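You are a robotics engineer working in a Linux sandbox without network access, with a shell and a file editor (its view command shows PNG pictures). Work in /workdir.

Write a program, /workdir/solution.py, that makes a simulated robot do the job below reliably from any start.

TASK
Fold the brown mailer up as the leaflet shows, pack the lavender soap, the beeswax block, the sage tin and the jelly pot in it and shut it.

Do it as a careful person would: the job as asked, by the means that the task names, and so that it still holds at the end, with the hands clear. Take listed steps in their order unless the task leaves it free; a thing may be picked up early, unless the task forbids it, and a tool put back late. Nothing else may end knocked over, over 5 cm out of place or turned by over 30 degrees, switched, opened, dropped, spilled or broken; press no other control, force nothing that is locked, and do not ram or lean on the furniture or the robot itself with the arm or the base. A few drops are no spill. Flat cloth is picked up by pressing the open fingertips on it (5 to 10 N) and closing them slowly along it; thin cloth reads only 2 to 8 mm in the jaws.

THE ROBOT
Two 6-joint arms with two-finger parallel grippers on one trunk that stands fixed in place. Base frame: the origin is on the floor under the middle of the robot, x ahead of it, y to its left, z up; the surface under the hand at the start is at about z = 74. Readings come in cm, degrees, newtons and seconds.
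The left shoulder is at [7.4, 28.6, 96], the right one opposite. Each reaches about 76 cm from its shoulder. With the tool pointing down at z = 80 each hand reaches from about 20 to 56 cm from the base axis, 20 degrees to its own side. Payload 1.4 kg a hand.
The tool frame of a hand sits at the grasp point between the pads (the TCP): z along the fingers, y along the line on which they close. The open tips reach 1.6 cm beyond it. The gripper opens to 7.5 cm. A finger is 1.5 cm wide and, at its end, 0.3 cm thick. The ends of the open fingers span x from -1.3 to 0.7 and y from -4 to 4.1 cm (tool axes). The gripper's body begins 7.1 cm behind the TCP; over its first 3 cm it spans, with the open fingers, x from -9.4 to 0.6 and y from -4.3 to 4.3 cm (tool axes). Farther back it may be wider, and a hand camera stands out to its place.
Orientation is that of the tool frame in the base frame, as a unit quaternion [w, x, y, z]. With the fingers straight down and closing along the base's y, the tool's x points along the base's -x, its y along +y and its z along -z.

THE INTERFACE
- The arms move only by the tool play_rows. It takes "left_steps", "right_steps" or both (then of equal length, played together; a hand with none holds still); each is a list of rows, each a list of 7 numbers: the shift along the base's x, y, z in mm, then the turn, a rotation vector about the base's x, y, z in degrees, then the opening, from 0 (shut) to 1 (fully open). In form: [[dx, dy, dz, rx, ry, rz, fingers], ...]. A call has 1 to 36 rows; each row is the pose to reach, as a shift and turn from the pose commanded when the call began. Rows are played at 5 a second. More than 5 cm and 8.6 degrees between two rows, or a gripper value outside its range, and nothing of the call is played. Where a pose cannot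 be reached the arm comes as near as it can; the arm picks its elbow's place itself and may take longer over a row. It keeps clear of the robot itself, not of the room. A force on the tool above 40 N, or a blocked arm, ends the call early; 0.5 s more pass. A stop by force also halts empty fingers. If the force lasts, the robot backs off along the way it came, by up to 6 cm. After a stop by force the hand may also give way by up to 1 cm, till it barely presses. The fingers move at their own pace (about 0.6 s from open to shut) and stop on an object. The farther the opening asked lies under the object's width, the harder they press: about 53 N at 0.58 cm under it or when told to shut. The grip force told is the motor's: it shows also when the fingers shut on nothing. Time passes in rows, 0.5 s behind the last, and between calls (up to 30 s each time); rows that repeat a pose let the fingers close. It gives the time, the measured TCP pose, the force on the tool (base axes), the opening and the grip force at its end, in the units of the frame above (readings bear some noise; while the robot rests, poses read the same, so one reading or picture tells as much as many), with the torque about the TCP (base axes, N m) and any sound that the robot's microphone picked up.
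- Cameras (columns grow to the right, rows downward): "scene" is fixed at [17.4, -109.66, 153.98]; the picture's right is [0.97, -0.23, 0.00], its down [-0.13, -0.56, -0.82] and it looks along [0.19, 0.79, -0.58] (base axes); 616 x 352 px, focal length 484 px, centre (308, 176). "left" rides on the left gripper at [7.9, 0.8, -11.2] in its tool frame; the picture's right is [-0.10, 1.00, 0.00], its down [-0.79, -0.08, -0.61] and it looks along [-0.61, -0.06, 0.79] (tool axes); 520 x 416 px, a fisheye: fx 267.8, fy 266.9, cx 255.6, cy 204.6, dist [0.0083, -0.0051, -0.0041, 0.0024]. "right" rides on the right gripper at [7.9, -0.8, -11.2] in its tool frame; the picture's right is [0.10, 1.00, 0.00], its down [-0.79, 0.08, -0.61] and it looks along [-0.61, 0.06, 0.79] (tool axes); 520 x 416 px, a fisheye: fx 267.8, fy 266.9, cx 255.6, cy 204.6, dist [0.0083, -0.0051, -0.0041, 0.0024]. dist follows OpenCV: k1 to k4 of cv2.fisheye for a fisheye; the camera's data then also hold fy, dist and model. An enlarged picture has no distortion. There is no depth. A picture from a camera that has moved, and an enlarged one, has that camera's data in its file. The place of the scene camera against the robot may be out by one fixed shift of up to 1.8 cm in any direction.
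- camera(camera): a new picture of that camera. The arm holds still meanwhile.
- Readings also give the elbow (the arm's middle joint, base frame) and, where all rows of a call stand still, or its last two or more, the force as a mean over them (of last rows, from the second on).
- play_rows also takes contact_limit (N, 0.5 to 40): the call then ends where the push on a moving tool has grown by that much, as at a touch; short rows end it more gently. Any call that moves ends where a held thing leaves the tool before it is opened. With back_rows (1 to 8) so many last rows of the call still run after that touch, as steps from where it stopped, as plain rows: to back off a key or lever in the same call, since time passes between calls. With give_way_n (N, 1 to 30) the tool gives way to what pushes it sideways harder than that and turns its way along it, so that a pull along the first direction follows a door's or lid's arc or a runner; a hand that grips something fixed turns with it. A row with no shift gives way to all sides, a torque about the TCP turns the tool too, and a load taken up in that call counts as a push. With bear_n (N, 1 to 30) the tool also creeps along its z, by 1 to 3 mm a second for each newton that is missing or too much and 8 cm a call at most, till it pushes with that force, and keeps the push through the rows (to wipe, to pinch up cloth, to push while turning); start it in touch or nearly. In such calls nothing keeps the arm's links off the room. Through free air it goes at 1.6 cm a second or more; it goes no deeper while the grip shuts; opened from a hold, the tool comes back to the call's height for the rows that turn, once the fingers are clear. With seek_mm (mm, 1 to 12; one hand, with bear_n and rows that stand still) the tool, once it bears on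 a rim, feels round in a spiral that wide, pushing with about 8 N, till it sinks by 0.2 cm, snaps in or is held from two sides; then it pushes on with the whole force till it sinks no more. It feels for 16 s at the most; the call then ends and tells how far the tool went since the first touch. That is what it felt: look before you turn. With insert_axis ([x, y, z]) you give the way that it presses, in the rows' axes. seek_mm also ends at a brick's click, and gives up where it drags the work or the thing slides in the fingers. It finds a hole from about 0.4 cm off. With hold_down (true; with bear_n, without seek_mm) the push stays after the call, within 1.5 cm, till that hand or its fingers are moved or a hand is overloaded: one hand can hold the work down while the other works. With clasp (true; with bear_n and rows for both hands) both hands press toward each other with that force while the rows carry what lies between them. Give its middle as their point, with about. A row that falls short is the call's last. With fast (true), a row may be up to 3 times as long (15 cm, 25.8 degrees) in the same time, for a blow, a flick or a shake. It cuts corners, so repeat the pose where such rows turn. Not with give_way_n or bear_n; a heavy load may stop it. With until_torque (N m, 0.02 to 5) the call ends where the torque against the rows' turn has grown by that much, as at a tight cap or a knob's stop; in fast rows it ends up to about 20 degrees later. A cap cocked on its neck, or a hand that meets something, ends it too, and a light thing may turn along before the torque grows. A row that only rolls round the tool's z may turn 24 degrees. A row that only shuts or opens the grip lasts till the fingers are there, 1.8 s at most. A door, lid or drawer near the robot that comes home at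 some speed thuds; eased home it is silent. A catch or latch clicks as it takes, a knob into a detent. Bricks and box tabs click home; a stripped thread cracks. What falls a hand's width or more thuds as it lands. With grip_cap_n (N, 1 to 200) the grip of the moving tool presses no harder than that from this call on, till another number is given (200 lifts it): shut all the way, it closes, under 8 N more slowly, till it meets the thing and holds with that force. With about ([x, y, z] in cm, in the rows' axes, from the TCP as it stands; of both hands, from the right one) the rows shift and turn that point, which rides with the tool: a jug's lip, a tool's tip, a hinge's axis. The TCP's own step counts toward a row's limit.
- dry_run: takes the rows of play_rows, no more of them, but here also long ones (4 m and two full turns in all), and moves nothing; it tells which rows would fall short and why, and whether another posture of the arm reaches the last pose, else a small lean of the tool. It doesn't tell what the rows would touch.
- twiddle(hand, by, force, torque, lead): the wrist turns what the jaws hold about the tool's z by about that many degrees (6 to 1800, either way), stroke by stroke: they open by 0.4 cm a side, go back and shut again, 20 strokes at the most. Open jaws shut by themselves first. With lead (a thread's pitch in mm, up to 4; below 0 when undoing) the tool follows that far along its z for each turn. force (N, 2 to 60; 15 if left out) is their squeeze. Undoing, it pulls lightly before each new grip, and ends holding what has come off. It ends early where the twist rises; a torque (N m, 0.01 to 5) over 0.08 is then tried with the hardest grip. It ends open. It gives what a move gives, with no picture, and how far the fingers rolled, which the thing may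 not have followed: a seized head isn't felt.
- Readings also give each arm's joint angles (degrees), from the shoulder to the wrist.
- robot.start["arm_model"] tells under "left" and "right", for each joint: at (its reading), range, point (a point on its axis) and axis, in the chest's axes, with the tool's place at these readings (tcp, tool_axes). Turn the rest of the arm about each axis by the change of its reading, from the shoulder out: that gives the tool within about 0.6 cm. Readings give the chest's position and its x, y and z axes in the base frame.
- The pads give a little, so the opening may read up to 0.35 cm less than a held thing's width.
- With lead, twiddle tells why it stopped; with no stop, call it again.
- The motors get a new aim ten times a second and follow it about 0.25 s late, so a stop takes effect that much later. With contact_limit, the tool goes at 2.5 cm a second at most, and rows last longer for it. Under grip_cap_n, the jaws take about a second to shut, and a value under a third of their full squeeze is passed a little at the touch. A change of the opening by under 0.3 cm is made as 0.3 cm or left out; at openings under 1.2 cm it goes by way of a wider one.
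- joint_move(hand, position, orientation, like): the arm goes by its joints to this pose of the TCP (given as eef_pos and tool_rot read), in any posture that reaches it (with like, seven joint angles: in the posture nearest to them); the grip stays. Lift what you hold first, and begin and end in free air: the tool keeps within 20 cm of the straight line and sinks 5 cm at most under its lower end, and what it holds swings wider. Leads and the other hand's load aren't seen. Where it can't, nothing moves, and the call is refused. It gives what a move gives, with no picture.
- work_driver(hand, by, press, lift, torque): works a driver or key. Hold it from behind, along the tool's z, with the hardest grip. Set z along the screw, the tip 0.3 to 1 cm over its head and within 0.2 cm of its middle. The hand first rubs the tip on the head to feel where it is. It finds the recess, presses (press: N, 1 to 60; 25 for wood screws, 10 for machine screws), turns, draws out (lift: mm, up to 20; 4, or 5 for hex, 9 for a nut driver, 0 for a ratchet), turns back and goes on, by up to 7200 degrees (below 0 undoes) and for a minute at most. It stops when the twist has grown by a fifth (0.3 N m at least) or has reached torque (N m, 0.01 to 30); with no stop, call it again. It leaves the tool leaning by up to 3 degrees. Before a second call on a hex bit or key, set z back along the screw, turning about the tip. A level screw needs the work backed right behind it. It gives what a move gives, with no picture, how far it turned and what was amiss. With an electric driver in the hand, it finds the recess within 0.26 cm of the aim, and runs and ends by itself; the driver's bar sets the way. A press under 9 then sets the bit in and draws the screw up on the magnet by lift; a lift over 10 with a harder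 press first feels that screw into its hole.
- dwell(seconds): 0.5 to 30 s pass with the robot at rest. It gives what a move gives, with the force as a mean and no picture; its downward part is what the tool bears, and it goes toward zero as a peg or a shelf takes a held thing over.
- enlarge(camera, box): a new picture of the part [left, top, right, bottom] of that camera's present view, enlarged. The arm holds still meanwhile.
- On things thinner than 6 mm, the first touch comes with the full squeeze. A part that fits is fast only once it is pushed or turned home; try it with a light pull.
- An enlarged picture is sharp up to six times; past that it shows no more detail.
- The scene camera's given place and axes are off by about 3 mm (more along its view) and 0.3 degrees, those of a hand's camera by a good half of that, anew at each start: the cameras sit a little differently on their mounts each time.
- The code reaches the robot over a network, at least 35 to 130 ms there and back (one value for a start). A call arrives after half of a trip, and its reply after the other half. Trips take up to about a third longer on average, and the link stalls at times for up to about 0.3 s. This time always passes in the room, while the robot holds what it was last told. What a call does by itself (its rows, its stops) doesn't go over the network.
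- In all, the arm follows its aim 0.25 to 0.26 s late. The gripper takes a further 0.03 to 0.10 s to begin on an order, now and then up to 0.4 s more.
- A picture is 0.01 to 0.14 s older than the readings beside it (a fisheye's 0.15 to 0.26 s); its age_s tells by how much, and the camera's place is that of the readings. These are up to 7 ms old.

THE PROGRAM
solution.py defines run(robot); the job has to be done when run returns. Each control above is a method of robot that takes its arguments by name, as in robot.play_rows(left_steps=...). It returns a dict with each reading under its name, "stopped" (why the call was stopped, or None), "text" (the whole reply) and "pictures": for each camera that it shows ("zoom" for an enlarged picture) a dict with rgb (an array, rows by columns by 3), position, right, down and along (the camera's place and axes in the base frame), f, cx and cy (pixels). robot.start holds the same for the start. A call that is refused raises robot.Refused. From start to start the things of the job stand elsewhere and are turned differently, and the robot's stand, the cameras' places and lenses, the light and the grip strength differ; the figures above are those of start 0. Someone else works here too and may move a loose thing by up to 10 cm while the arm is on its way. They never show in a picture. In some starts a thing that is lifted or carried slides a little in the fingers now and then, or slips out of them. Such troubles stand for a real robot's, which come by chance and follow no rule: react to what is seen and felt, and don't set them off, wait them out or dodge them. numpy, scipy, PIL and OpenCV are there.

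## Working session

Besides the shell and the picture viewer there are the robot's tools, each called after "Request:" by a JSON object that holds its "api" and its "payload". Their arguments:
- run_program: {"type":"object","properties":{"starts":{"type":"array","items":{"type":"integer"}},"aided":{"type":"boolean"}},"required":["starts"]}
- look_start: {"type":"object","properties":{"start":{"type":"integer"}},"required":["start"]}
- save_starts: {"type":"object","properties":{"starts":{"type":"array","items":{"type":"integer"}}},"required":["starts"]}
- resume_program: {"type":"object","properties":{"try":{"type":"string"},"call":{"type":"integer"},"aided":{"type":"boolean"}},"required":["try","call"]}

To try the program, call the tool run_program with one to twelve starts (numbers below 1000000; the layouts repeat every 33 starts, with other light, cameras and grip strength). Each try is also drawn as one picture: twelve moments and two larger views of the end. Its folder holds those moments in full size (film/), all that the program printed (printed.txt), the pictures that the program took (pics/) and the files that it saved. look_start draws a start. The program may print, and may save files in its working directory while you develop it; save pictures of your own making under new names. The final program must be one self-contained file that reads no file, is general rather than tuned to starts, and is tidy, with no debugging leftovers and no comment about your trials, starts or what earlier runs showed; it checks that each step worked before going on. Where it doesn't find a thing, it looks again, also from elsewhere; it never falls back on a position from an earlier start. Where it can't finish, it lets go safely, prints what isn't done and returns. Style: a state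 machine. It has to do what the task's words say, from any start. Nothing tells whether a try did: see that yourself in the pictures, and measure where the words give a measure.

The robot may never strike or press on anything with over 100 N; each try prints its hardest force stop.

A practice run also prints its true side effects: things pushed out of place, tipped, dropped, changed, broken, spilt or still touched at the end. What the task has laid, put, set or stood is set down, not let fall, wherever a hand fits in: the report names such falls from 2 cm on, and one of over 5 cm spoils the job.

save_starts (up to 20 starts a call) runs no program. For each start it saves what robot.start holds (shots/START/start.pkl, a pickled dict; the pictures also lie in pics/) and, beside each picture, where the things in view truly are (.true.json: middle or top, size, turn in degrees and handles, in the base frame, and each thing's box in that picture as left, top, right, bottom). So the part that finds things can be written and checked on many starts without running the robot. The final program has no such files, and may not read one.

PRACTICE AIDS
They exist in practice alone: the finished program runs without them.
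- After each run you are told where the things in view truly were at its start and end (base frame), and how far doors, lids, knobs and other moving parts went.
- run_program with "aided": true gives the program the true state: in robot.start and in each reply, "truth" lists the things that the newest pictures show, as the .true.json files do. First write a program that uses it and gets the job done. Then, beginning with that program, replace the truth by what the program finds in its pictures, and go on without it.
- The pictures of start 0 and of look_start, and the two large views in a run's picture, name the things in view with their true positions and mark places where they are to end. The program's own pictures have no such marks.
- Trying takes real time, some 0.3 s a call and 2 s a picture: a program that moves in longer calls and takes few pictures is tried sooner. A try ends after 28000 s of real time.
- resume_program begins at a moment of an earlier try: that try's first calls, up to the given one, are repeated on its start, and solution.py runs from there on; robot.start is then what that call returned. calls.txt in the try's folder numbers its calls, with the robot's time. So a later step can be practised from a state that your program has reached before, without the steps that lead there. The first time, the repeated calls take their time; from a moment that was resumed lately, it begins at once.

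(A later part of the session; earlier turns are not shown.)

```bash
cd /workdir/dev; cat src/l_job.py
```

```text
# ---------------------------------------------------------------- the job

TRIES = dict(survey=4, clear=12, back_wall=14, front_wall=9, ears=12, side_walls=22, wings=10, pack=16, tuck=4, shut=4)


def beyond(point, low, high):
    """How far a point lies outside a rectangle."""
    return np.linalg.norm(point[:2] - np.clip(point[:2], low, high))


def wing_touch(side, holds):
    return Touch(side, 'wing' + SUFFIX[side], (19.5, 10.3 * SIGN[side]), holds, sidelong=True)


class Job(Packer):
    """The states of the job. Each does one step towards its goal, measures what came of it and names the next state."""

    def __init__(self, robot):
        super().__init__(robot)
        self.overview, self.prier = [], None
        self.nudges, self.parked = set(), {}

    def look_round(self, points):
        return [self.overlook(side, (x, y * SIGN[side], TABLE), 36) for x, y in points for side in SIDES]

    def find_goods(self):
        for points in (SURVEY, WIDER_SURVEY):
            if any(thing.pose is None for thing in self.things):
                self.let_go()
                self.locate_goods(self.look_round(points))
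                self.mind()
        missing = [thing.name for thing in self.things if thing.pose is None]
        if missing:
            raise Trouble('not found: ' + ', '.join(missing))

    def gauge(self, side, name):
        """Measures a fold that was just bent."""
        self.watch(side)
        angle = self.inspect(side, name)
        self.most[name] = ELASTIC + angle / KEPT if angle > 3 else 0.0

    def crease(self, name, touches, to, dwell, **options):
        """Folds a crease far over so that it stays, each time a little farther."""
        side = self.bend(name, touches, to + self.extra[name], dwell, **options)
        self.insist(name)
        for ear in NAMES:
            if ear.startswith(name + 'ear'):
                self.belief.expect(ear, -6, 12)
        return side

    def wall_touches(self, wall, sides, overfold):
        """The ways to push a wall inwards; to fold it far over, the mailer is held at its side."""
        holds = [(side, FLOOR_SPOTS) for side in sides if not overfold] + [(side, self.side_spots(OTHER[side])) for side in sides]
        if wall == 'back':
            return [Touch(side, 'lid', (u, 8.2 * SIGN[side]), spots, sidelong=True) for u in (17, 19.5) for side, spots in holds]
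        return [Touch(side, 'front', (-10.35, (5.5 if spots is FLOOR_SPOTS else -3) * SIGN[side]), spots) for side, spots in holds]

    def keep_on_bench(self, shift=2.0, degrees=7, bench=BENCH):
        """Takes the mailer to the bench if it lies farther off than this."""
        for _ in range(3):
            if np.greater(gap(self.belief.box, bench), (shift, degrees)).any():
                self.haul(bench)

    def survey(self):
        shots = self.look_round(SURVEY)
        if not self.locate_mailer(shots[:2], 20, 180) and not self.locate_mailer(shots + self.look_round(WIDER_SURVEY), 20, 180):
            raise Trouble('not found: the mailer')
        self.far_end = self.mailer()[:, 0].max()
        self.overview = shots
        self.locate_goods(shots)
        self.mind()
        self.find_goods()
        return 'clear'

    def prying_cost(self, side, things):
        self.mind(only=things)
        cost = max(self.plan_ear_flick(side).cost, self.plan_pry(side).cost,
                   self.plan_push(wing_touch(side, []), 'back', stages(16, 140, 30), 1.9).cost)
        self.mind()
        return cost

    def elbow_room(self, place):
        """How far a place is from the way of the mailer to the bench, and from the hands there."""
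        swept = [apply(inverse(blend(self.belief.box, BENCH, s)), place) for s in np.linspace(0, 1, 8)]
        room = [beyond(point, -half, half) + 3.5 - i / 2 for i, point in enumerate(swept) for half in np.array([(12.5, 15.3), (6.3, 23.2)])]
        return min(room + [beyond(swept[-1], (-2, -25), (5, 25)), beyond(swept[-1], (-16, -18), (13, 18))])

    def parking_places(self, thing, count=5):
        """Places (mailer frame) on the bare table that are out of the way."""
        s, places = np.sign(thing.pose[1, 3] - self.belief.box[1, 3]), []
        others = [other.pose[:3, 3] for other in self.things if other is not thing and other.pose is not None] + [0 * Z]
        for place in np.array([(x, y * s, TABLE) for x in range(27, 61, 3) for y in range(30, 55, 3)]):
            ring = place + np.vstack([circle(5), circle(12)])
            bare = np.max([sample(view.bare, view.project(apply(inverse(camera), ring))[None])[0] for view, camera in map(self.sight, self.overview)], axis=0)
            near = apply(inverse(self.belief.box), place) * (1, SIGN[self.prier], 1)
            if bare.mean() > 0.9 and cdist([place], others).min() > 9.5 and self.elbow_room(place) > 6 and beyond(near, (4, 10), (27, 29)) > 4:
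                places.append(place)
        if not places:
            raise NoRoom(f'there is no free place for the {thing.name}')
        places.sort(key=lambda place: np.hypot(place[0] - 42, place[1] - 33 * s) + 0.3 * np.linalg.norm(place - thing.pose[:3, 3]))
        return [inverse(self.belief.box) @ flat_pose(x, y, np.degrees(np.arctan2(y - 30 * s, x - 6))) for x, y, _ in places[:count]]

    def in_the_way(self, side):
        free = self.prying_cost(side, [])
        return free, [thing for thing in self.things if thing.pose is not self.parked.get(thing.name)
                      and (self.elbow_room(thing.pose[:3, 3]) < 5 or self.prying_cost(side, [thing]) > free + 0.3)]

    def clear(self):
        """Sets aside the goods that lie where the mailer or the hands must go."""
        if not self.carried:
            self.find_goods()
            plans = {side: self.in_the_way(side) for side in ([self.prier] if self.prier else SIDES)}
            self.prier = min(plans, key=lambda side: plans[side][0] + 0.25 * len(plans[side][1]))
            if not plans[self.prier][1]:
                return 'back_wall'
            thing = max(plans[self.prier][1], key=lambda thing: abs(thing.pose[1, 3]))
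            try:
                self.take_up(thing, self.parking_places(thing))
            except NoRoom:
                self.parked[thing.name] = thing.pose
                self.mind()
                return 'clear'
        thing = self.carried
        self.set_down(self.parking_places(thing))
        self.parked[thing.name] = thing.pose
        return 'clear'

    def back_wall(self):
        side, back = self.prier, self.belief.angles['back']
        ear = 'backear' + SUFFIX[side]
        if back < 12 and self.belief.angles[ear] < 6:
            self.flick_ear(side)
            self.gauge(side, ear)
            return 'back_wall'
        if back < 12:
            self.pry(side)
        elif back < 30:
            self.bend('back', [wing_touch(side, FLOOR_SPOTS)], 80, 5, off=1.9, force=28)
            self.extra['back'] = 0.0
        elif back < 79:
            try:
                side = self.crease('back', self.wall_touches('back', (side, OTHER[side]), True), 148, 25, off=3, force=28)
            except NoRoom:
                self.haul(blend(self.belief.box, BENCH, 0.45))
                return 'back_wall'
        else:
            return 'front_wall'
        self.belief.loosen([ear, 'wing' + SUFFIX[side]], 6)
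        self.belief.loosen(['lid'], 2)
        self.gauge(side, 'back')
        return 'back_wall'

    def front_wall(self):
        front = self.belief.angles['front']
        if front < 30:
            self.keep_on_bench(1.7, 8, FAR_BENCH)
            side = OTHER[self.prier]
            self.scoop_front(side)
        elif front < 79:
            self.keep_on_bench()
            side = self.crease('front', self.wall_touches('front', self.free_first(), True), 148, 25, force=28)
        else:
            return 'ears'
        self.gauge(side, 'front')
        return 'front_wall'

    def ears(self):
        self.keep_on_bench()
        for side, (wall, u) in itertools.product(self.free_first(), (('front', -8.4), ('back', 8.6))):
            ear = wall + 'ear' + SUFFIX[side]
            if self.belief.doubts[ear] > 4:
                self.inspect(self.free_first()[0], ear)
            if self.belief.angles[ear] < 76:
                self.crease(ear, [Touch(side, ear, (u, 13.5 * SIGN[side]), FLOOR_SPOTS)], 148, 15, force=24)
                self.belief.loosen([wall], 6)
                self.gauge(side, ear)
                return 'ears'
        return 'side_walls'

    def side_walls(self):
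        sides = [side for side in self.free_first() if side not in self.locked]
        if not sides:
            return 'wings'
        angles = self.belief.angles
        side = max(sides, key=lambda side: angles['outer' + SUFFIX[side]] > 22)
        outer, wing = 'outer' + SUFFIX[side], 'wing' + SUFFIX[side]
        slack = [wall for wall in ('front', 'back') if angles[wall] < 84 and wall not in self.nudges]
        if angles[wing] > 13:
            self.gauge(self.bend(wing, [Touch(hand, wing, (18.6, 12.8 * SIGN[side]), FLOOR_SPOTS) for hand in (side, OTHER[side])], -28), wing)
        elif angles[outer] < 22:
            self.raise_flap(side)
            self.gauge(side, outer)
        elif slack:
            self.nudges.add(slack[0])
            self.gauge(self.bend(slack[0], self.wall_touches(slack[0], (side, OTHER[side]), False), 98), slack[0])
        else:
            self.nudges.clear()
            clicks = self.clicks
            self.roll(side)
            if self.clicks > clicks or not self.sprang_open(side):
                self.press_home(side)
            if self.clicks > clicks:
                self.locked.add(side)
        return 'side_walls'

    def wings(self):
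        self.keep_on_bench()
        for side in self.free_first():
            wing = 'wing' + SUFFIX[side]
            if self.belief.angles[wing] < 40:
                self.turn_wing(side)
            elif self.belief.angles[wing] < 80:
                side = self.crease(wing, [Touch(hand, wing, (18.6, 12.8 * SIGN[side]), FLOOR_SPOTS) for hand in (side, OTHER[side])], 150, 15)
            else:
                continue
            self.belief.loosen(['lid'], 3)
            self.gauge(side, wing)
            return 'wings'
        return 'pack'

    def packed(self, thing):
        return thing.pose is not None and np.linalg.norm(apply(inverse(self.belief.box), thing.pose[:3, 3])[:2] - SLOTS[thing.name]) < 2.0

    def pack(self):
        if not self.carried:
            self.find_goods()
            loose = [thing for thing in self.things if not self.packed(thing)]
            if not loose:
                return 'tuck'
            self.take_up(loose[0], [slot_of(loose[0])])
        self.set_down([slot_of(self.carried)])
        return 'pack'

    def tuck(self):
        if self.belief.angles['tuck'] > 35:
            return 'shut'
        self.keep_on_bench(1.5, 6)
        self.gauge(self.turn_tuck(), 'tuck')
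        return 'tuck'

    def shut(self):
        self.inspect(self.shut_lid(), 'lid')
        return 'done'

    def loosen_hands(self):
        """Stops pushing, lets go of the mailer and draws both hands clear; what is carried stays in the fingers."""
        self.holder = None
        for side in sorted(SIDES, key=lambda side: -self.arms[side].push[2]):
            if side != self.carrier:
                self.anchor(side)
                if side in self.busy:
                    self.grip(side, min(self.arms[side].width + 1.5, OPEN), grip_cap_n=200)
                self.reach_for(side, shifted(drawn_back(self.meant(side), 5), Z))
        self.busy &= {self.carrier}
        for side in SIDES:
            self.retire(side)

    def recover(self):
        if self.carried:
            self.check_grip()
        self.loosen_hands()
        if self.overview:
            self.doubt()
            shots = [self.overlook(side, self.belief.box[:3, 3], 36, 25) for side in SIDES if side != self.carrier]
            if not any(self.locate_mailer(shots, *reach) for reach in ((0, 0), (10, 30), (20, 180))):
                raise Trouble('not found: the mailer')

    def work(self):
        state, tries, upsets = 'survey', dict.fromkeys(TRIES, 0), 0
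        while state != 'done' and tries[state] < TRIES[state] and upsets < 5:
            try:
                if upsets:
                    self.recover()
                tries[state], upsets = tries[state] + 1, 0
                state = getattr(self, state)()
            except (Trouble, self.robot.Refused) as trouble:
                print(f'{state}: {trouble}')
                upsets += 1
        with contextlib.suppress(Trouble, self.robot.Refused):
            self.loosen_hands()
        if state != 'done':
            print('Not done:', ', '.join(list(TRIES)[list(TRIES).index(state):]))


def run(robot):
    Job(robot).work()
```

```bash
cd /workdir/dev; cat src/i_hands.py
```

```text
# ---------------------------------------------------------------- holding, pushing and pinching card

SUFFIX = {'left': 'L', 'right': 'R'}
MOMENT = dict(front=31, back=31, lid=28, tuck=26, frontear=9, backear=9, wing=17, outer=20)
ELASTIC, KEPT = 14.0, 0.66
UPRIGHT = ATTITUDES[ATTITUDES[:, 2, 2] < -0.7]
SIDELONG = {side: np.array([hand(0 * Z, slanting(ahead, -lean * SIGN[side]), heading(back))[:3, :3]
                            for ahead in range(-20, 51, 10) for lean in (57, 62) for back in (160, 180, 200)]) for side in SIDES}
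FLOOR_HALF = np.array([6.15, 9.83])
FLOOR_SPOTS = [(u, v, CARD) for u in (-2.5, 0, 2.5) for v in (-6, -3, 0, 3, 6)]


def crease_of(angles, name):
    T = panel_poses(angles)[name]
    return apply(T, PANELS[name][1]), T[:3, :3] @ PANELS[name][2]


def spot_on(angles, panel, spot, sense=1):
    """A point on a panel's outer face, and the direction of the push that folds it; with sense -1 the inner face."""
    T = panel_poses(angles)[panel]
    return apply(T, [*spot, CARD * (sense < 0)]), sense * T[:3, 2]


def lever(angles, crease, point, towards):
    origin, axis = crease_of(angles, crease)
    return np.cross(point - origin, towards) @ axis


def tipping(spots, force, way):
    """For each spot that is held down with this force: a cost that grows as a push comes near to tipping or turning the mailer."""
    point, push = apply(way.T, TIP * Z), way.push
    load = force + 1.0 - push[2]
    centre = (force * spots[:, :2] - push[2] * point[:2] + push[:2] * (point[2] - 0.6 * spots[:, 2:])) / load
    turning = np.abs(np.cross(point - spots, push * (1, 1, 0))[:, 2]) / (5 * load)
    margin = (FLOOR_HALF - np.abs(centre)) / np.clip(FLOOR_HALF - np.abs(spots[:, :2]), 0.1, 3.5)
    return penalty(margin.min(axis=1)) * (point[2] > 2) + turning ** 2


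def pinching(spots, directions):
    """Poses (flat blank's frame) that pinch the card at these spots, the fingers pointing in these directions."""
    return np.array([hand(np.r_[spot, CARD / 2] + TIP * heading(a), heading(a), heading(a + b))
                     for spot in spots for a in directions for b in (90, -90)])


def stages(first, last, step):
    return np.linspace(first, last, 2 + int(abs(last - first) / step))


def rest_of(most):
    """The angle to which a crease springs back after it was held for a while at this one."""
    return KEPT * max(most - ELASTIC, 0)


class Touch:
    """A spot on a panel for one hand's shut fingertips to push, and the spots where the other hand may hold the mailer.
    A sidelong finger comes in from the side, under the lid's wing."""

    def __init__(self, side, panel, spot, holds, sidelong=False):
        self.side, self.panel, self.spot, self.holds, self.sidelong = side, panel, spot, holds, sidelong
        self.attitudes = SIDELONG[side] if sidelong else ATTITUDES
        self.spare = ('wing' + SUFFIX[side], 'lid', 'backear' + SUFFIX[side]) if sidelong else ()
        self.sense = 1

    def at(self, angles):
        return spot_on(angles, self.panel, self.spot, self.sense)

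    def entry(self, T):
        return shifted(T, (0, (17.5 - abs(self.spot[1])) * SIGN[self.side], 0.6)) if self.sidelong else drawn_back(T, 4.0)


class Hands(Lookout):
    """One hand holds the mailer down while the other pushes or turns a panel. Poses are in the mailer's frame."""

    def __init__(self, robot):
        super().__init__(robot)
        self.holder, self.locked = None, set()
        self.most, self.extra = dict.fromkeys(NAMES, 0.0), dict.fromkeys(NAMES, 0.0)

    def insist(self, crease):
        """Has the next attempt at a crease go some degrees farther."""
        self.extra[crease] = min(self.extra[crease] + 6, 12)

    def approach(self, course):
        if course.cost >= AWKWARD:
            raise NoRoom(f'the {course.side} hand finds no room')
        self.bring(course.side, course.ways[0])
        self.settle([course.side])
        self.belief.nudged(0.15, 0.5)
        self.watch(course.side)

    def free_first(self):
        return sorted(SIDES, key=lambda side: side == self.holder)

    def side_spots(self, side):
        """Where the mailer can be held at one side: on the top of the finished wall, or on its flap while that lies flat."""
        if side in self.locked:
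            return [(u, 9.55 * SIGN[side], 6.6) for u in (-3, -1, 1, 3)]
        flat = self.belief.angles['outer' + SUFFIX[side]] < 8
        return [(u, v * SIGN[side], CARD) for u in (-3, -1.5, 0, 1.2) for v in (13, 14.3)] if flat else FLOOR_SPOTS

    def plan_hold(self, course, spots, force):
        """How the other hand can press on one of these spots, clear of a course; no stations if it does so already."""
        side = OTHER[course.side]
        surroundings = dict(others=self.swept(course), cloud=self.wake(course))

        def unsteady(places):
            places = np.array(places)
            on_floor = (np.abs(places[:, :2]) < FLOOR_HALF).all(axis=1)
            on_flap = (np.abs(places[:, 0]) < FLOOR_HALF[0]) & (places[:, 2] < 2) & ~on_floor
            return on_floor * np.max([tipping(places, force, way) for way in course.ways], axis=0) + on_flap * (places[:, 0] / 4) ** 2

        if self.holder == side and cdist([self.tip(side)], spots).min() < 2.2:
            cost = self.awkwardness(side, Station([self.meant(side)], push=-force * Z, dislike=unsteady([self.tip(side)])), **surroundings)[0]
            if cost < 1.2:
                return Course(side, [], [], cost)
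        poses = np.vstack([touching(np.array(spot), -Z, UPRIGHT) for spot in spots])
        dislike = 3 * (1 + poses[:, 2, 2]) + np.repeat(unsteady(spots), len(UPRIGHT))
        stations = [Station(poses, push=-force * Z, dislike=dislike), Station(shifted(poses, 3 * Z))]
        return self.plan_rigid(side, stations, **surroundings)

    def touch_down(self, side, T):
        """Lowers the shut fingertips from just above a pose till they rest on the card."""
        self.go({side: shifted(T, 0.7 * Z)}, speed=1.0)
        self.settle([side], 0.15, 2)
        self.go({side: [shifted(T, -0.4 * Z), Way(shifted(T, -0.2 * Z), None, -4 * Z)]}, speed=0.7)

    def bear_down(self, side, force):
        self.go({side: Way(self.here(side), None, -force * Z)})
        self.holder = side
        self.busy.add(side)
        self.check_hold()

    def hold(self, course, force, lying=True):
        """Presses the mailer on the table; lying tells whether it lies flat there already."""
        if course.cost >= AWKWARD:
            raise NoRoom(f'the {course.side} hand finds no place to hold the mailer')
        if course.stations:
            down, above = course.ways
            self.let_go()
            self.bring(course.side, above)
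            if lying:
                self.watch(course.side)
            self.touch_down(course.side, down.T)
            if lying:
                self.felt(course.side, TABLE + apply(down.T, TIP * Z)[2] - np.abs(down.T[2, :2]) @ (0.6, 0.3))
            self.bear_down(course.side, force)

    def check_hold(self):
        side = self.holder
        if side and self.meant(side)[2, 3] - self.here(side)[2, 3] > 1.5:
            raise Trouble(f'the {side} hand slid off the mailer')

    def let_go(self):
        if self.holder:
            side, self.holder = self.holder, None
            self.busy.discard(side)
            self.go({side: [self.here(side), shifted(self.here(side), 3 * Z)]}, speed=1.2)

    def choose(self, options, force):
        """Of several (planner of a course, spots to hold), the course and the hold that both hands can do best."""
        plans = []
        for planner, spots in options:
            course = planner()
            if course.cost < AWKWARD:
                plans.append((course, self.plan_hold(course, spots, force)))
                if max(part.cost for part in plans[-1]) < 1.0:
                    break
        if not plans:
            raise NoRoom('the hands find no room')
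        return min(plans, key=lambda plan: max(part.cost for part in plan))

    def prepare(self, options, force=18):
        course, hold = self.choose(options, force)
        self.hold(hold, force)
        self.approach(course)
        return course

    def shove(self, side, path, speed=1.0):
        """One hand pushes along its ways while the holder leans against the level part of the push."""
        paths = {side: path}
        if self.holder:
            T, down = self.meant(self.holder), self.arms[self.holder].push[2]
            paths[self.holder] = [Way(T, None, (*(-0.6 * way.push[:2]), down)) for way in path]
        if not self.go(paths, speed=speed):
            raise Trouble(f'the {side} hand was stopped')
        self.check_hold()

    def spring(self, crease, angle, sense=1):
        """The moment (N cm) with which a crease resists at this angle."""
        full = MOMENT[crease.rstrip('LR')]
        if sense < 0:
            return full * np.clip((self.belief.angles[crease] - 10 - angle) / 40, 0, 1)
        most = max(angle, self.most[crease])
        return full * np.clip((angle - rest_of(most)) / max(most - rest_of(most), 13), 0, 1)

    def creased(self, crease, angle, held=False):
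        """Notes how far a crease was bent; gives the angle at which it should come to rest."""
        self.most[crease] = max(self.most[crease], angle - 2 - (0 if held else 0.12 * angle))
        return min(rest_of(self.most[crease]), angle)

    def loaded(self, touch, folds):
        """Fold angles and force as a touch holds the first of these folds; the other creases give."""
        angles, crease = {**self.belief.angles, **folds}, next(iter(folds))
        point, towards = touch.at(angles)
        force = self.spring(crease, angles[crease], touch.sense) / abs(lever(angles, crease, point, towards))
        locked = min(angles['innerL'], angles['innerR']) > 75
        for name in np.array(NAMES)[ANCESTORS[NAMES.index(touch.panel)]]:
            if name not in folds:
                stiffness = 13 if locked and name == 'back' else MOMENT[name.rstrip('LR')] / 11
                angles[name] += np.clip(force * lever(angles, name, point, towards) / stiffness, -11, 11)
        return angles, force

    def finger_station(self, touch, folds, off=0.0, attitudes=None):
        """A fingertip on its spot, or off cm before it."""
        attitudes = touch.attitudes if attitudes is None else attitudes
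        angles, force = ({**self.belief.angles, **folds}, 0) if off else self.loaded(touch, folds)
        point, towards = touch.at(angles)
        point = np.maximum(point - off * towards, (-np.inf, -np.inf, 1.1))
        facing = attitudes[:, :, 2] @ towards
        dislike = (0.15 + 0.04 * force) * np.sqrt(np.maximum(1 - facing ** 2, 0)) + (0.6 if touch.sidelong else 2.5) * np.maximum(0.15 - facing, 0)
        return Station(touching(point, towards, attitudes), 0, force * towards, angles, touch.spare, dislike)

    def plan_push(self, touch, crease, angles, off):
        """A fingertip's course through these angles of a crease."""
        before = self.finger_station(touch, {crease: angles[0]}, off)
        stations = [Station(touch.entry(before.poses), folds=before.folds), before] + [self.finger_station(touch, {crease: a}) for a in angles]
        course = self.plan_supple(touch.side, stations)
        course.touch = touch
        return course

    def reached(self, touch, crease, angle):
        """The angle to which the fingertip, as it reads, has pushed a crease that should be at this one."""
        angles = self.loaded(touch, {crease: angle})[0]
        point, towards = touch.at(angles)
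        origin, axis = crease_of(angles, crease)
        contact = self.tip(touch.side) + np.abs(towards @ self.here(touch.side)[:3, :2]) @ (0.6, 0.3) * towards
        return angle + angle_about(axis, point - origin, contact - origin)

    def bend(self, crease, touches, to, dwell=0, off=1.2, force=18):
        """Pushes a crease round to an angle by one of these touches; gives the hand that did."""
        sense = np.sign(to - self.belief.angles[crease])

        def start():
            return self.belief.angles[crease] - sense * min(1.5 * self.belief.doubts[crease], 10)

        angles = stages(start(), to, 24)
        for touch in touches:
            touch.sense = sense
        course = self.prepare([(partial(self.plan_push, touch, crease, angles, off), touch.holds) for touch in touches], force)
        side, touch, first = course.side, course.touch, start()

        def way(angle, off=0.0):
            k = np.interp(sense * angle, sense * angles, range(len(angles)))
            i = min(int(k), len(angles) - 2)
            attitude = blend(course.ways[i + 2].T, course.ways[i + 3].T, k - i)[None, :3, :3]
            return self.finger_station(touch, {crease: angle}, off, attitude).way(0)

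        self.go({side: self.finger_station(touch, {crease: first}, off, course.ways[1].T[None, :3, :3]).way(0)}, speed=1.0)
        self.shove(side, [way(a) for a in stages(first, to, 12)])
        aim, got = to, self.reached(touch, crease, to)
        for _ in range(3):
            step, before = np.clip(1.2 * (to - got), -10, 10), got
            if sense * step < 4:
                break
            aim += step
            self.shove(side, [way(aim)])
            got = self.reached(touch, crease, to)
            if (got - before) / step < 0.45:
                break
        if dwell:
            self.robot.dwell(seconds=dwell)
        if sense > 0:
            rest = self.creased(crease, got, dwell > 0)
        else:
            rest = got + 0.45 * max(first - 16 - got, 0)
            self.most[crease] = min(self.most[crease], ELASTIC + (rest + 16) / KEPT)
        self.shove(side, [way(a) for a in stages(to, rest - 3 * sense, 12)[1:]] + [way(rest - 3 * sense, off)], speed=1.2)
        self.reach_for(side, touch.entry(self.meant(side)))
        self.belief.expect(crease, rest, 7)
        self.belief.nudged(0.3, 1)
        return side

    def plan_twist(self, side, panel, spots, directions, steps, places=None):
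        """A pinch on a panel that can stay as it is through these changes of the folds, with the mailer at these places."""
        wall = panel.startswith('outer')
        spare = [name for name in NAMES if name[-1] == panel[-1] and 'wing' not in name] if wall else [panel]
        grips, angles = shifted(pinching(spots, directions), 0.35 * wall * Z), self.belief.angles
        places = places or [None] * len(steps)
        first, last = panel_poses(angles)[panel] @ grips, panel_poses({**angles, **steps[-1]})[panel] @ grips
        stations = ([Station(drawn_back(first, 5.5), 3.0), Station(first, 3.0, spare=spare)]
                    + [Station(panel_poses({**angles, **folds})[panel] @ grips, CARD, folds=folds, spare=spare, place=place)
                       for folds, place in zip(steps, places)]
                    + [Station(drawn_back(last, 4.0), 2.0, folds=steps[-1], spare=spare, place=places[-1])])
        course = self.plan_rigid(side, stations)
        course.panel, course.pinch = panel, grips[course.picks[0]]
        return course

    def twist(self, course, steps):
        self.go({course.side: [panel_poses({**self.belief.angles, **folds})[course.panel] @ course.pinch for folds in steps]}, speed=1.2)

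    def seize(self, course):
        self.twist(course, [{}])
        self.settle([course.side], 0.2)
        self.grip(course.side, 0)
        self.busy.add(course.side)

    def release(self, side):
        self.grip(side, 2.0)
        self.busy.discard(side)
        self.reach_for(side, drawn_back(self.meant(side), 7.5))
```

```bash
cd /workdir/dev; cat src/h_look.py src/e_body.py
```

```text
# ---------------------------------------------------------------- moving about and looking

SURVEY = (42, 2), (34, 30), (56, 28)
WIDER_SURVEY = (24, 46), (46, 48), (62, 12), (30, 14)


class Lookout(Planner):
    """Moves the hands in the mailer's frame, and keeps track of the mailer and the goods."""

    def __init__(self, robot):
        super().__init__(robot)
        self.things = make_things()
        self.busy = set()
        self.lenses = {side: View(robot.start['pictures'][side]) for side in SIDES}
        self.mounts = {side: inverse(self.arms[side].read_pose) @ self.lenses[side].read_pose for side in SIDES}
        self.far_end = 58.0
        self.mind()

    def here(self, side):
        return inverse(self.belief.box) @ self.tool(side)

    def meant(self, side):
        return inverse(self.belief.box) @ self.aimed(side)

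    def tip(self, side):
        return apply(self.here(side), TIP * Z)

    def go(self, paths, **options):
        return self.move({side: [way.carried(self.belief.box) for way in ways(path)] for side, path in paths.items()}, **options)

    def grip(self, side, width, **options):
        """Opens or shuts the fingers and waits till they stand still."""
        for _ in range(4):
            before = self.arms[side].width
            self.go({side: Way(self.meant(side), width)}, hold=3, **options)
            if abs(self.arms[side].width - width) < 0.35 or abs(self.arms[side].width - before) < 0.05:
                return

    def bring(self, side, way, load=None):
        """Takes a hand to a pose through free air; the other hand makes room if it is idle."""
        way, other = way.carried(self.belief.box), OTHER[side]
        centres, radii = arm_balls(self.belief, side, self.posture(side, way.T), OPEN)
        if room_between(centres, radii, self.balls(other))[0] < 5:
            self.retire(other)
        path = self.route(side, way, load)
        if path is None and other not in self.busy:
            self.retire(other)
            path = self.route(side, way, load)
        if path is None or not self.follow(side, path, self.arms[side].grip if way.grip is None else way.grip):
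            raise Trouble(f'the {side} hand did not get to {np.round(way.T[:3, 3], 1)}')

    def retire(self, side):
        s = SIGN[side]
        way = Way(hand((31, 32 * s, TABLE + 22), leaning(-50 * s, 28), heading(150 * s)))
        if side not in self.busy and gap(way.T, self.aimed(side))[0] > 1.5:
            path = self.route(side, way)
            if path is None or not self.follow(side, path, 0):
                raise Trouble(f'the {side} hand cannot get out of the way')

    def reach_for(self, side, T):
        """Moves a hand straight towards a pose, as far as the arm reaches."""
        start = self.meant(side)
        for s in np.linspace(1, 0.1, 10):
            with contextlib.suppress(Trouble):
                return self.go({side: blend(start, T, s)}, speed=1.5)

    def mind(self, but=None, only=None):
        """Has the hands keep off the goods, and off whatever stands behind the place where the blank lay."""
        goods = [thing.points() for thing in (self.things if only is None else only) if thing.pose is not None and thing is not but]
        behind = np.array([(self.far_end + 2 + 0.6 * z, y, TABLE + z) for y in range(-34, 35, 2) for z in range(0, 30, 2)])
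        for thing in self.things:
            if thing.pose is not None:
                behind = behind[np.linalg.norm(behind - thing.pose[:3, 3], axis=1) > 8]
        self.cloud = np.vstack([behind] + goods)

    def sight(self, shot):
        return shot['view'], self.belief.tool(shot['side'], shot['q']) @ shot['mount']

    def overlook(self, side, point, distance, slant=0):
        """A picture from above a point (base frame), or from so many degrees off the vertical."""
        poses = viewing(np.array(point, float), distance)
        moved = np.abs(self.belief.postures(side, poses)[0] - self.arms[side].q).max(axis=1)
        off = np.degrees(np.arccos(-(ATTITUDES @ SIGHT)[:, 2])) - slant
        course = self.plan_rigid(side, [Station(inverse(self.belief.box) @ poses, dislike=(off / 36) ** 2 + moved / 300)])
        if course.cost < AWKWARD:
            self.bring(side, course.ways[0])
        return self.shoot(side)

    def doubt(self):
        """Allows that the mailer has slid a little, and that the folds last worked on did not come out as expected."""
        self.belief.nudged(1.2, 4)
        self.belief.loosen([name for name, doubt in self.belief.doubts.items() if doubt > 6.5], 35)
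        self.belief.loosen([name for name, angle in self.belief.angles.items() if abs(angle) > 5], 6)

    def watch(self, side):
        """Looks at the mailer from where a hand is; it must lie about where it was."""
        shot = self.shoot(side)
        share = self.digest(shot)
        if share is not None and share < FOUND:
            self.doubt()
            if (self.digest(shot, SURE) or 0) < SURE:
                raise Trouble('the mailer is not where it was')
        return shot

    def locate_mailer(self, shots, shift, degrees):
        """Searches these pictures for the mailer; tells whether it was found."""
        before = self.belief.copy()
        if shift:
            self.belief.box = search_mailer([self.sight(shot) for shot in shots], self.belief.angles, self.belief.box, shift, degrees)
        self.belief.forget_place(2.0, 4.0)
        if max(self.digest(shot) or 0 for shot in shots) > SURE:
            return True
        self.belief = before
        return False

    def locate_goods(self, shots):
        """Takes each missing thing to lie where these pictures agree best that it does."""
        for thing in reversed(self.things):
            if thing.pose is None:
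                taken = np.array([other.pose[:3, 3] for other in self.things if other.pose is not None] + [0 * Z])
                found = [(place, score) for shot in shots for place, score in thing.sightings(*self.sight(shot))
                         if cdist([place[:3, 3]], taken).min() > 3.2]
                if found:
                    places, scores = map(np.array, zip(*found))
                    votes = (cdist(places[:, :2, 3], places[:, :2, 3]) < 4.5) * scores ** 2
                    near = votes[votes.sum(axis=1).argmax()]
                    if near.sum() > thing.least ** 2:
                        thing.pose = flat_pose(*(near @ places[:, :2, 3] / near.sum()), yaw_of(places[near.argmax()]))

    def clearness(self, side, T, name, angle):
        """How much a hand's camera would tell of a fold."""
        view, camera, angles = self.lenses[side], T @ self.mounts[side], {**self.belief.angles, name: angle}
        edges = visible_edges(view, camera, angles)
        edges = subset(edges, edges['pixel'][:, 1] < 160 + 1.4 * np.abs(edges['pixel'][:, 0] - view.centre[0]))
        balls = self.balls(OTHER[side])
        centres = apply(inverse(self.belief.box @ camera), balls[:, :3])
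        along = np.clip(edges['point'] @ centres.T / dots(edges['point'], edges['point'])[:, None], 0, 1)
        edges = subset(edges, (np.linalg.norm(along[..., None] * edges['point'][:, None] - centres, axis=2) > balls[:, 3] + 0.5).all(axis=1))
        slopes = np.minimum(np.abs(edge_slopes(view, camera, angles, edges)[1][:, NAMES.index(name)]), 1)
        return slopes ** 2 @ np.where(edges['outline'], 1, 0.4) * min(edges['outline'].sum() / 80, 1)

    def vantage(self, side, name, used):
        """A pose from which a fold shows well, unlike those that were used."""
        angle = self.belief.angles[name]
        middle = apply(panel_poses(self.belief.angles)[name], PANEL_POINTS[name].mean(axis=0))
        station = Station(viewing(middle, 25))
        cost = self.awkwardness(side, station, self.balls(OTHER[side]))
        cost += np.abs(self.belief.postures(side, self.belief.box @ station.poses)[0] - self.arms[side].q).max(axis=1) / 200
        cost += 3 * (tree_of(self.mailer()).query(apply(self.belief.box, station.poses[:, :3, 3]))[0] < 5)
        for T in used:
            cost += 3 * (ATTITUDES @ SIGHT @ (T[:3, :3] @ SIGHT) > 0.9)
        order = np.argsort(cost)[:max(1, (cost < 1.3).sum())]
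        picks = order[np.unique(np.round(3.5 * ATTITUDES[order] @ SIGHT), axis=0, return_index=True)[1]]
        return station.poses[min(picks, key=lambda i: cost[i] - sum(np.log(0.3 + self.clearness(side, station.poses[i], name, a))
                                                                    for a in (angle, angle - 20)))]

    def inspect(self, side, name):
        """Measures a fold, from new places till a picture agrees with what was expected or with another picture."""
        guesses, used = [(self.belief.angles[name], max(1.5 * self.belief.doubts[name], 6))], []
        for _ in range(4):
            used.append(self.vantage(side, name, used))
            self.bring(side, Way(used[-1], 0))
            self.belief.expect(name, guesses[0][0], 35)
            self.watch(side)
            angle = self.belief.angles[name]
            if self.belief.doubts[name] < 6:
                if any(abs(angle - guess) < within for guess, within in guesses):
                    return angle
                guesses.append((angle, 6))
        self.belief.expect(name, guesses[-1][0], 8)
        return guesses[-1][0]


# ---------------------------------------------------------------- moving the arms

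MOST_PUSH = 29.0


class Trouble(Exception):
    """A step did not go as it should."""


class NoRoom(Trouble):
    """The hands cannot get to where a step needs them."""


class Way:
    """A pose for a tool to pass, with its opening (None: as before) and the force (N) that its tip is to exert."""

    def __init__(self, T, grip=None, push=(0, 0, 0)):
        self.T, self.grip = T, grip
        self.push = np.array(push, float) / max(np.linalg.norm(push) / MOST_PUSH, 1)

    def carried(self, frame):
        return Way(frame @ self.T, self.grip, frame[:3, :3] @ self.push)


def ways(path):
    return [w if isinstance(w, Way) else Way(w) for w in (path if isinstance(path, list) else [path])]


class Arm:
    def __init__(self, side, chain, reply):
        self.side, self.chain = side, chain
        self.read(reply)
        self.rest()
        self.grip = min(self.width, OPEN)

    def read(self, reply):
        self.read_pose = read_pose(reply, self.side)
        self.q, _ = self.chain.solve(self.read_pose, np.array(reply[self.side + '_joint angles'], float)[self.chain.used])
        self.width = reply[self.side + '_width']
        self.force = np.array(reply[self.side + '_force'], float)

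    def rest(self):
        self.command, self.aim, self.lead, self.push = self.read_pose, self.q.copy(), np.zeros(6), np.zeros(3)
        self.adrift = True

    def braced(self, Q, push):
        """The joint angles to ask for, so that the soft joints stand at Q while the tip pushes."""
        R, p, points, axes = self.chain.forward_many(np.atleast_2d(Q))
        torque = np.cross(axes, (p + TIP * R[:, :, 2])[:, None] - points) @ push / 100
        return Q + np.degrees(torque / JOINT_STIFFNESS)

    def leading_to(self, row):
        """Rows from where the arm rests to this one."""
        return [tuple(a + s * (b - a) for a, b in zip((self.aim, self.lead, self.push, self.grip), row)) for s in np.linspace(0.1, 1, 10)]

    def commanded(self, aim, lead, push):
        q = self.braced(aim, push)[0] + lead
        return self.chain.forward(np.clip(q, self.chain.range[:, 0] + 2.5, self.chain.range[:, 1] - 2.5))[0]

    def commands(self, rows):
        """The poses to ask for in these rows; the slow joints of the wrist are asked a little earlier."""
        aims, poses = np.array([self.aim] + [row[0] for row in rows]), [self.command]
        for (aim, lead, push, _), pace in zip(rows, [*(aims[2:] - aims[:-2]) / 2, 0]):
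            T = self.commanded(aim, lead + JOINT_LAG * pace, push)
            poses.append(blend(poses[-1], T, 1 / max(1, *np.divide(gap(poses[-1], T), (4.9, 8.4)))))
        return poses[1:]


class Body:
    """The two arms, moved by where their tools truly are."""

    def __init__(self, robot):
        self.robot = robot
        chains = make_chains(robot.start)
        self.arms = {side: Arm(side, chains[side], robot.start) for side in SIDES}
        self.belief = Belief(chains)
        self.reply, self.carrier, self.clicks = robot.start, None, 0

    def tool(self, side):
        return self.belief.tool(side, self.arms[side].q)

    def aimed(self, side):
        return self.belief.tool(side, self.arms[side].aim)

    def posture(self, side, T, near=None):
        q = self.belief.joints_for(side, T, near)
        if np.greater(gap(self.belief.tool(side, q), T), (0.6, 12)).any():
            raise Trouble(f'the {side} hand cannot reach {np.round(T[:3, 3], 1)}')
        return q

    def take(self, reply):
        for side, arm in self.arms.items():
            before = arm.q
            arm.read(reply)
            self.belief.joints_moved(side, arm.q - before)
        self.reply = reply
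        self.clicks += reply['text'].count('click')

    def anchor(self, side):
        """Makes the pose at which an arm stands its commanded pose, which a broken-off move leaves unknown."""
        arm = self.arms[side]
        try:
            reply = self.robot.joint_move(hand=side, position=self.reply[side + '_eef_pos'],
                                          orientation=self.reply[side + '_tool_rot'], like=self.reply[side + '_joint angles'])
        except self.robot.Refused:
            return
        arm.rest()
        arm.adrift = False
        self.take(reply)

    def play(self, plans, **options):
        """Plays rows of (joint aim, lead against friction, push, opening) for one or both arms; tells whether all were played."""
        while all(plans.values()):
            steps, asked = {}, {}
            for side, plan in plans.items():
                arm = self.arms[side]
                asked[side] = [(T, *row) for T, row in zip(arm.commands(plan[:36]), plan)]
                steps[side + '_steps'] = [[*(10 * (T[:3, 3] - arm.command[:3, 3])).tolist(),
                                           *np.degrees(rotvec(T[:3, :3] @ arm.command[:3, :3].T)).tolist(),
                                           float(np.clip(grip / OPEN, 0, 1))] for T, _, _, _, grip in asked[side]]
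            reply = self.robot.play_rows(**steps, **options)
            self.take(reply)
            short = dict(re.findall(r'(left|right) hand out of reach.*?row (\d+)', reply['text']))
            last = min(map(int, short.values()), default=0) - 1
            for side in plans:
                arm = self.arms[side]
                arm.command, arm.aim, arm.lead, arm.push, arm.grip = asked[side][last]
            for side, arm in self.arms.items():
                if reply['stopped'] or side in short:
                    before = arm.aim, arm.lead, arm.push, arm.grip
                    arm.rest()
                    if side not in plans and before[2].any():
                        self.anchor(side)
                        self.play({side: arm.leading_to(before)})
            for side, arm in self.arms.items():
                if not arm.push.any() and (arm.adrift or gap(arm.read_pose, arm.command)[0] > 4):
                    self.anchor(side)
            card_left = None if self.carrier else re.search(r'row (\d+).*left the tool', reply['stopped'] or '')
            if card_left:
                row = min(int(card_left[1]), len(plan) - 1)
                plans = {side: self.arms[side].leading_to(plan[row]) + plan[row + 1:] for side, plan in plans.items()}
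            elif reply['stopped'] or short:
                return False
            else:
                plans = {side: plan[36:] for side, plan in plans.items()}
        return True

    def move(self, paths, speed=2.5, hold=0, ramp=3.0, leading=0.85, **options):
        """Takes the tools along their ways (base frame), the two in step; speed is in cm a row."""
        paths = {side: [Way(self.aimed(side), self.arms[side].grip, self.arms[side].push)] + ways(path) for side, path in paths.items()}
        legs = max(len(path) for path in paths.values()) - 1
        counts = np.ones(legs, int)
        for path in paths.values():
            path += [path[-1]] * (legs + 1 - len(path))
            for i, (a, b) in enumerate(zip(path, path[1:])):
                distance, angle = gap(a.T, b.T)
                strain = np.linalg.norm(b.push - a.push)
                counts[i] = max(counts[i], 1 + int(max(distance / speed, angle / min(6.0, 4 * speed)) + strain / ramp))
        plans = {side: [] for side in paths}
        for side, path in paths.items():
            arm = self.arms[side]
            q, lead, grip = arm.aim, arm.lead, arm.grip
            for a, b, count in zip(path, path[1:], counts):
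                before, grip = grip, grip if b.grip is None else b.grip
                for s in np.arange(1, count + 1) / count:
                    aim = self.posture(side, blend(a.T, b.T, s), q)
                    lead = np.clip(lead + 3 * (aim - q), -leading * JOINT_FRICTION, leading * JOINT_FRICTION)
                    q = aim
                    plans[side].append((q, lead, a.push + s * (b.push - a.push), before + s * (grip - before)))
            plans[side] += [plans[side][-1]] * hold
        return self.play(plans, **options)

    def follow(self, side, path, grip):
        """Takes one arm through these postures."""
        arm = self.arms[side]
        plan, lead = [], arm.lead
        for a, b in zip(path, path[1:]):
            poses = [arm.chain.forward(a + s * (b - a))[0] for s in np.linspace(0, 1, 9)]
            distance, angle = 8 * np.max([gap(A, B) for A, B in zip(poses, poses[1:])], axis=0)
            count = 1 + int(max(distance / 2.6, angle / 6.0))
            for s in np.arange(1, count + 1) / count:
                lead = np.clip(lead + 3 * (b - a) / count, -0.85 * JOINT_FRICTION, 0.85 * JOINT_FRICTION)
                plan.append((a + s * (b - a), lead, np.zeros(3)))
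            if len(path) > 2:
                plan.append(plan[-1])
        grips = np.linspace(arm.grip, grip, len(plan) + 1)[1:]
        return self.play({side: [(*row, g) for row, g in zip(plan, grips)]})

    def settle(self, sides, within=0.12, tries=3):
        """Works off what joint friction has left between aim and reading; in free air only."""
        for _ in range(tries):
            plans = {}
            for side in sides:
                arm = self.arms[side]
                distance, angle = gap(self.tool(side), self.aimed(side))
                if distance > within or angle > 10 * within:
                    miss = arm.aim - arm.q
                    pull = arm.lead + miss
                    back = (miss * pull < 0.25 * JOINT_FRICTION * np.abs(miss)) & (np.abs(miss) > 0.15)
                    lead = np.where(back, np.sign(miss) * 0.7 * JOINT_FRICTION, arm.lead + 0.9 * miss)
                    plans[side] = [(arm.aim, np.clip(lead, -2.5 * JOINT_FRICTION, 2.5 * JOINT_FRICTION), arm.push, arm.grip)]
            if not plans:
                return
            self.play(plans)

    def felt(self, side, height):
        """The lowest corner of the fingertips rests on something of this height."""
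        arm = self.arms[side]
        corners = apply(self.tool(side), [(x, y * (arm.width / 2 + t), TIP) for x in (-0.6, 0.6) for y in (-1, 1) for t in (0, 0.3)])
        lowest = corners[corners[:, 2].argmin()]
        miss = height - lowest[2]
        if abs(miss) < 1.0:
            self.belief = self.belief.measured(self.belief.arm_jacobian(side, arm.q, lowest)[2], miss, 0.05)
        return miss

    def shoot(self, side):
        view = View(self.robot.camera(camera=side)['pictures'][side])
        prepare(view)
        arm = self.arms[side]
        return dict(side=side, view=view, q=arm.q.copy(), mount=inverse(arm.read_pose) @ view.read_pose)

    def digest(self, shot, least=FOUND):
        belief, share = observe(self.belief, shot)
        if (share or 0) >= least:
            self.belief = belief
        return share
```

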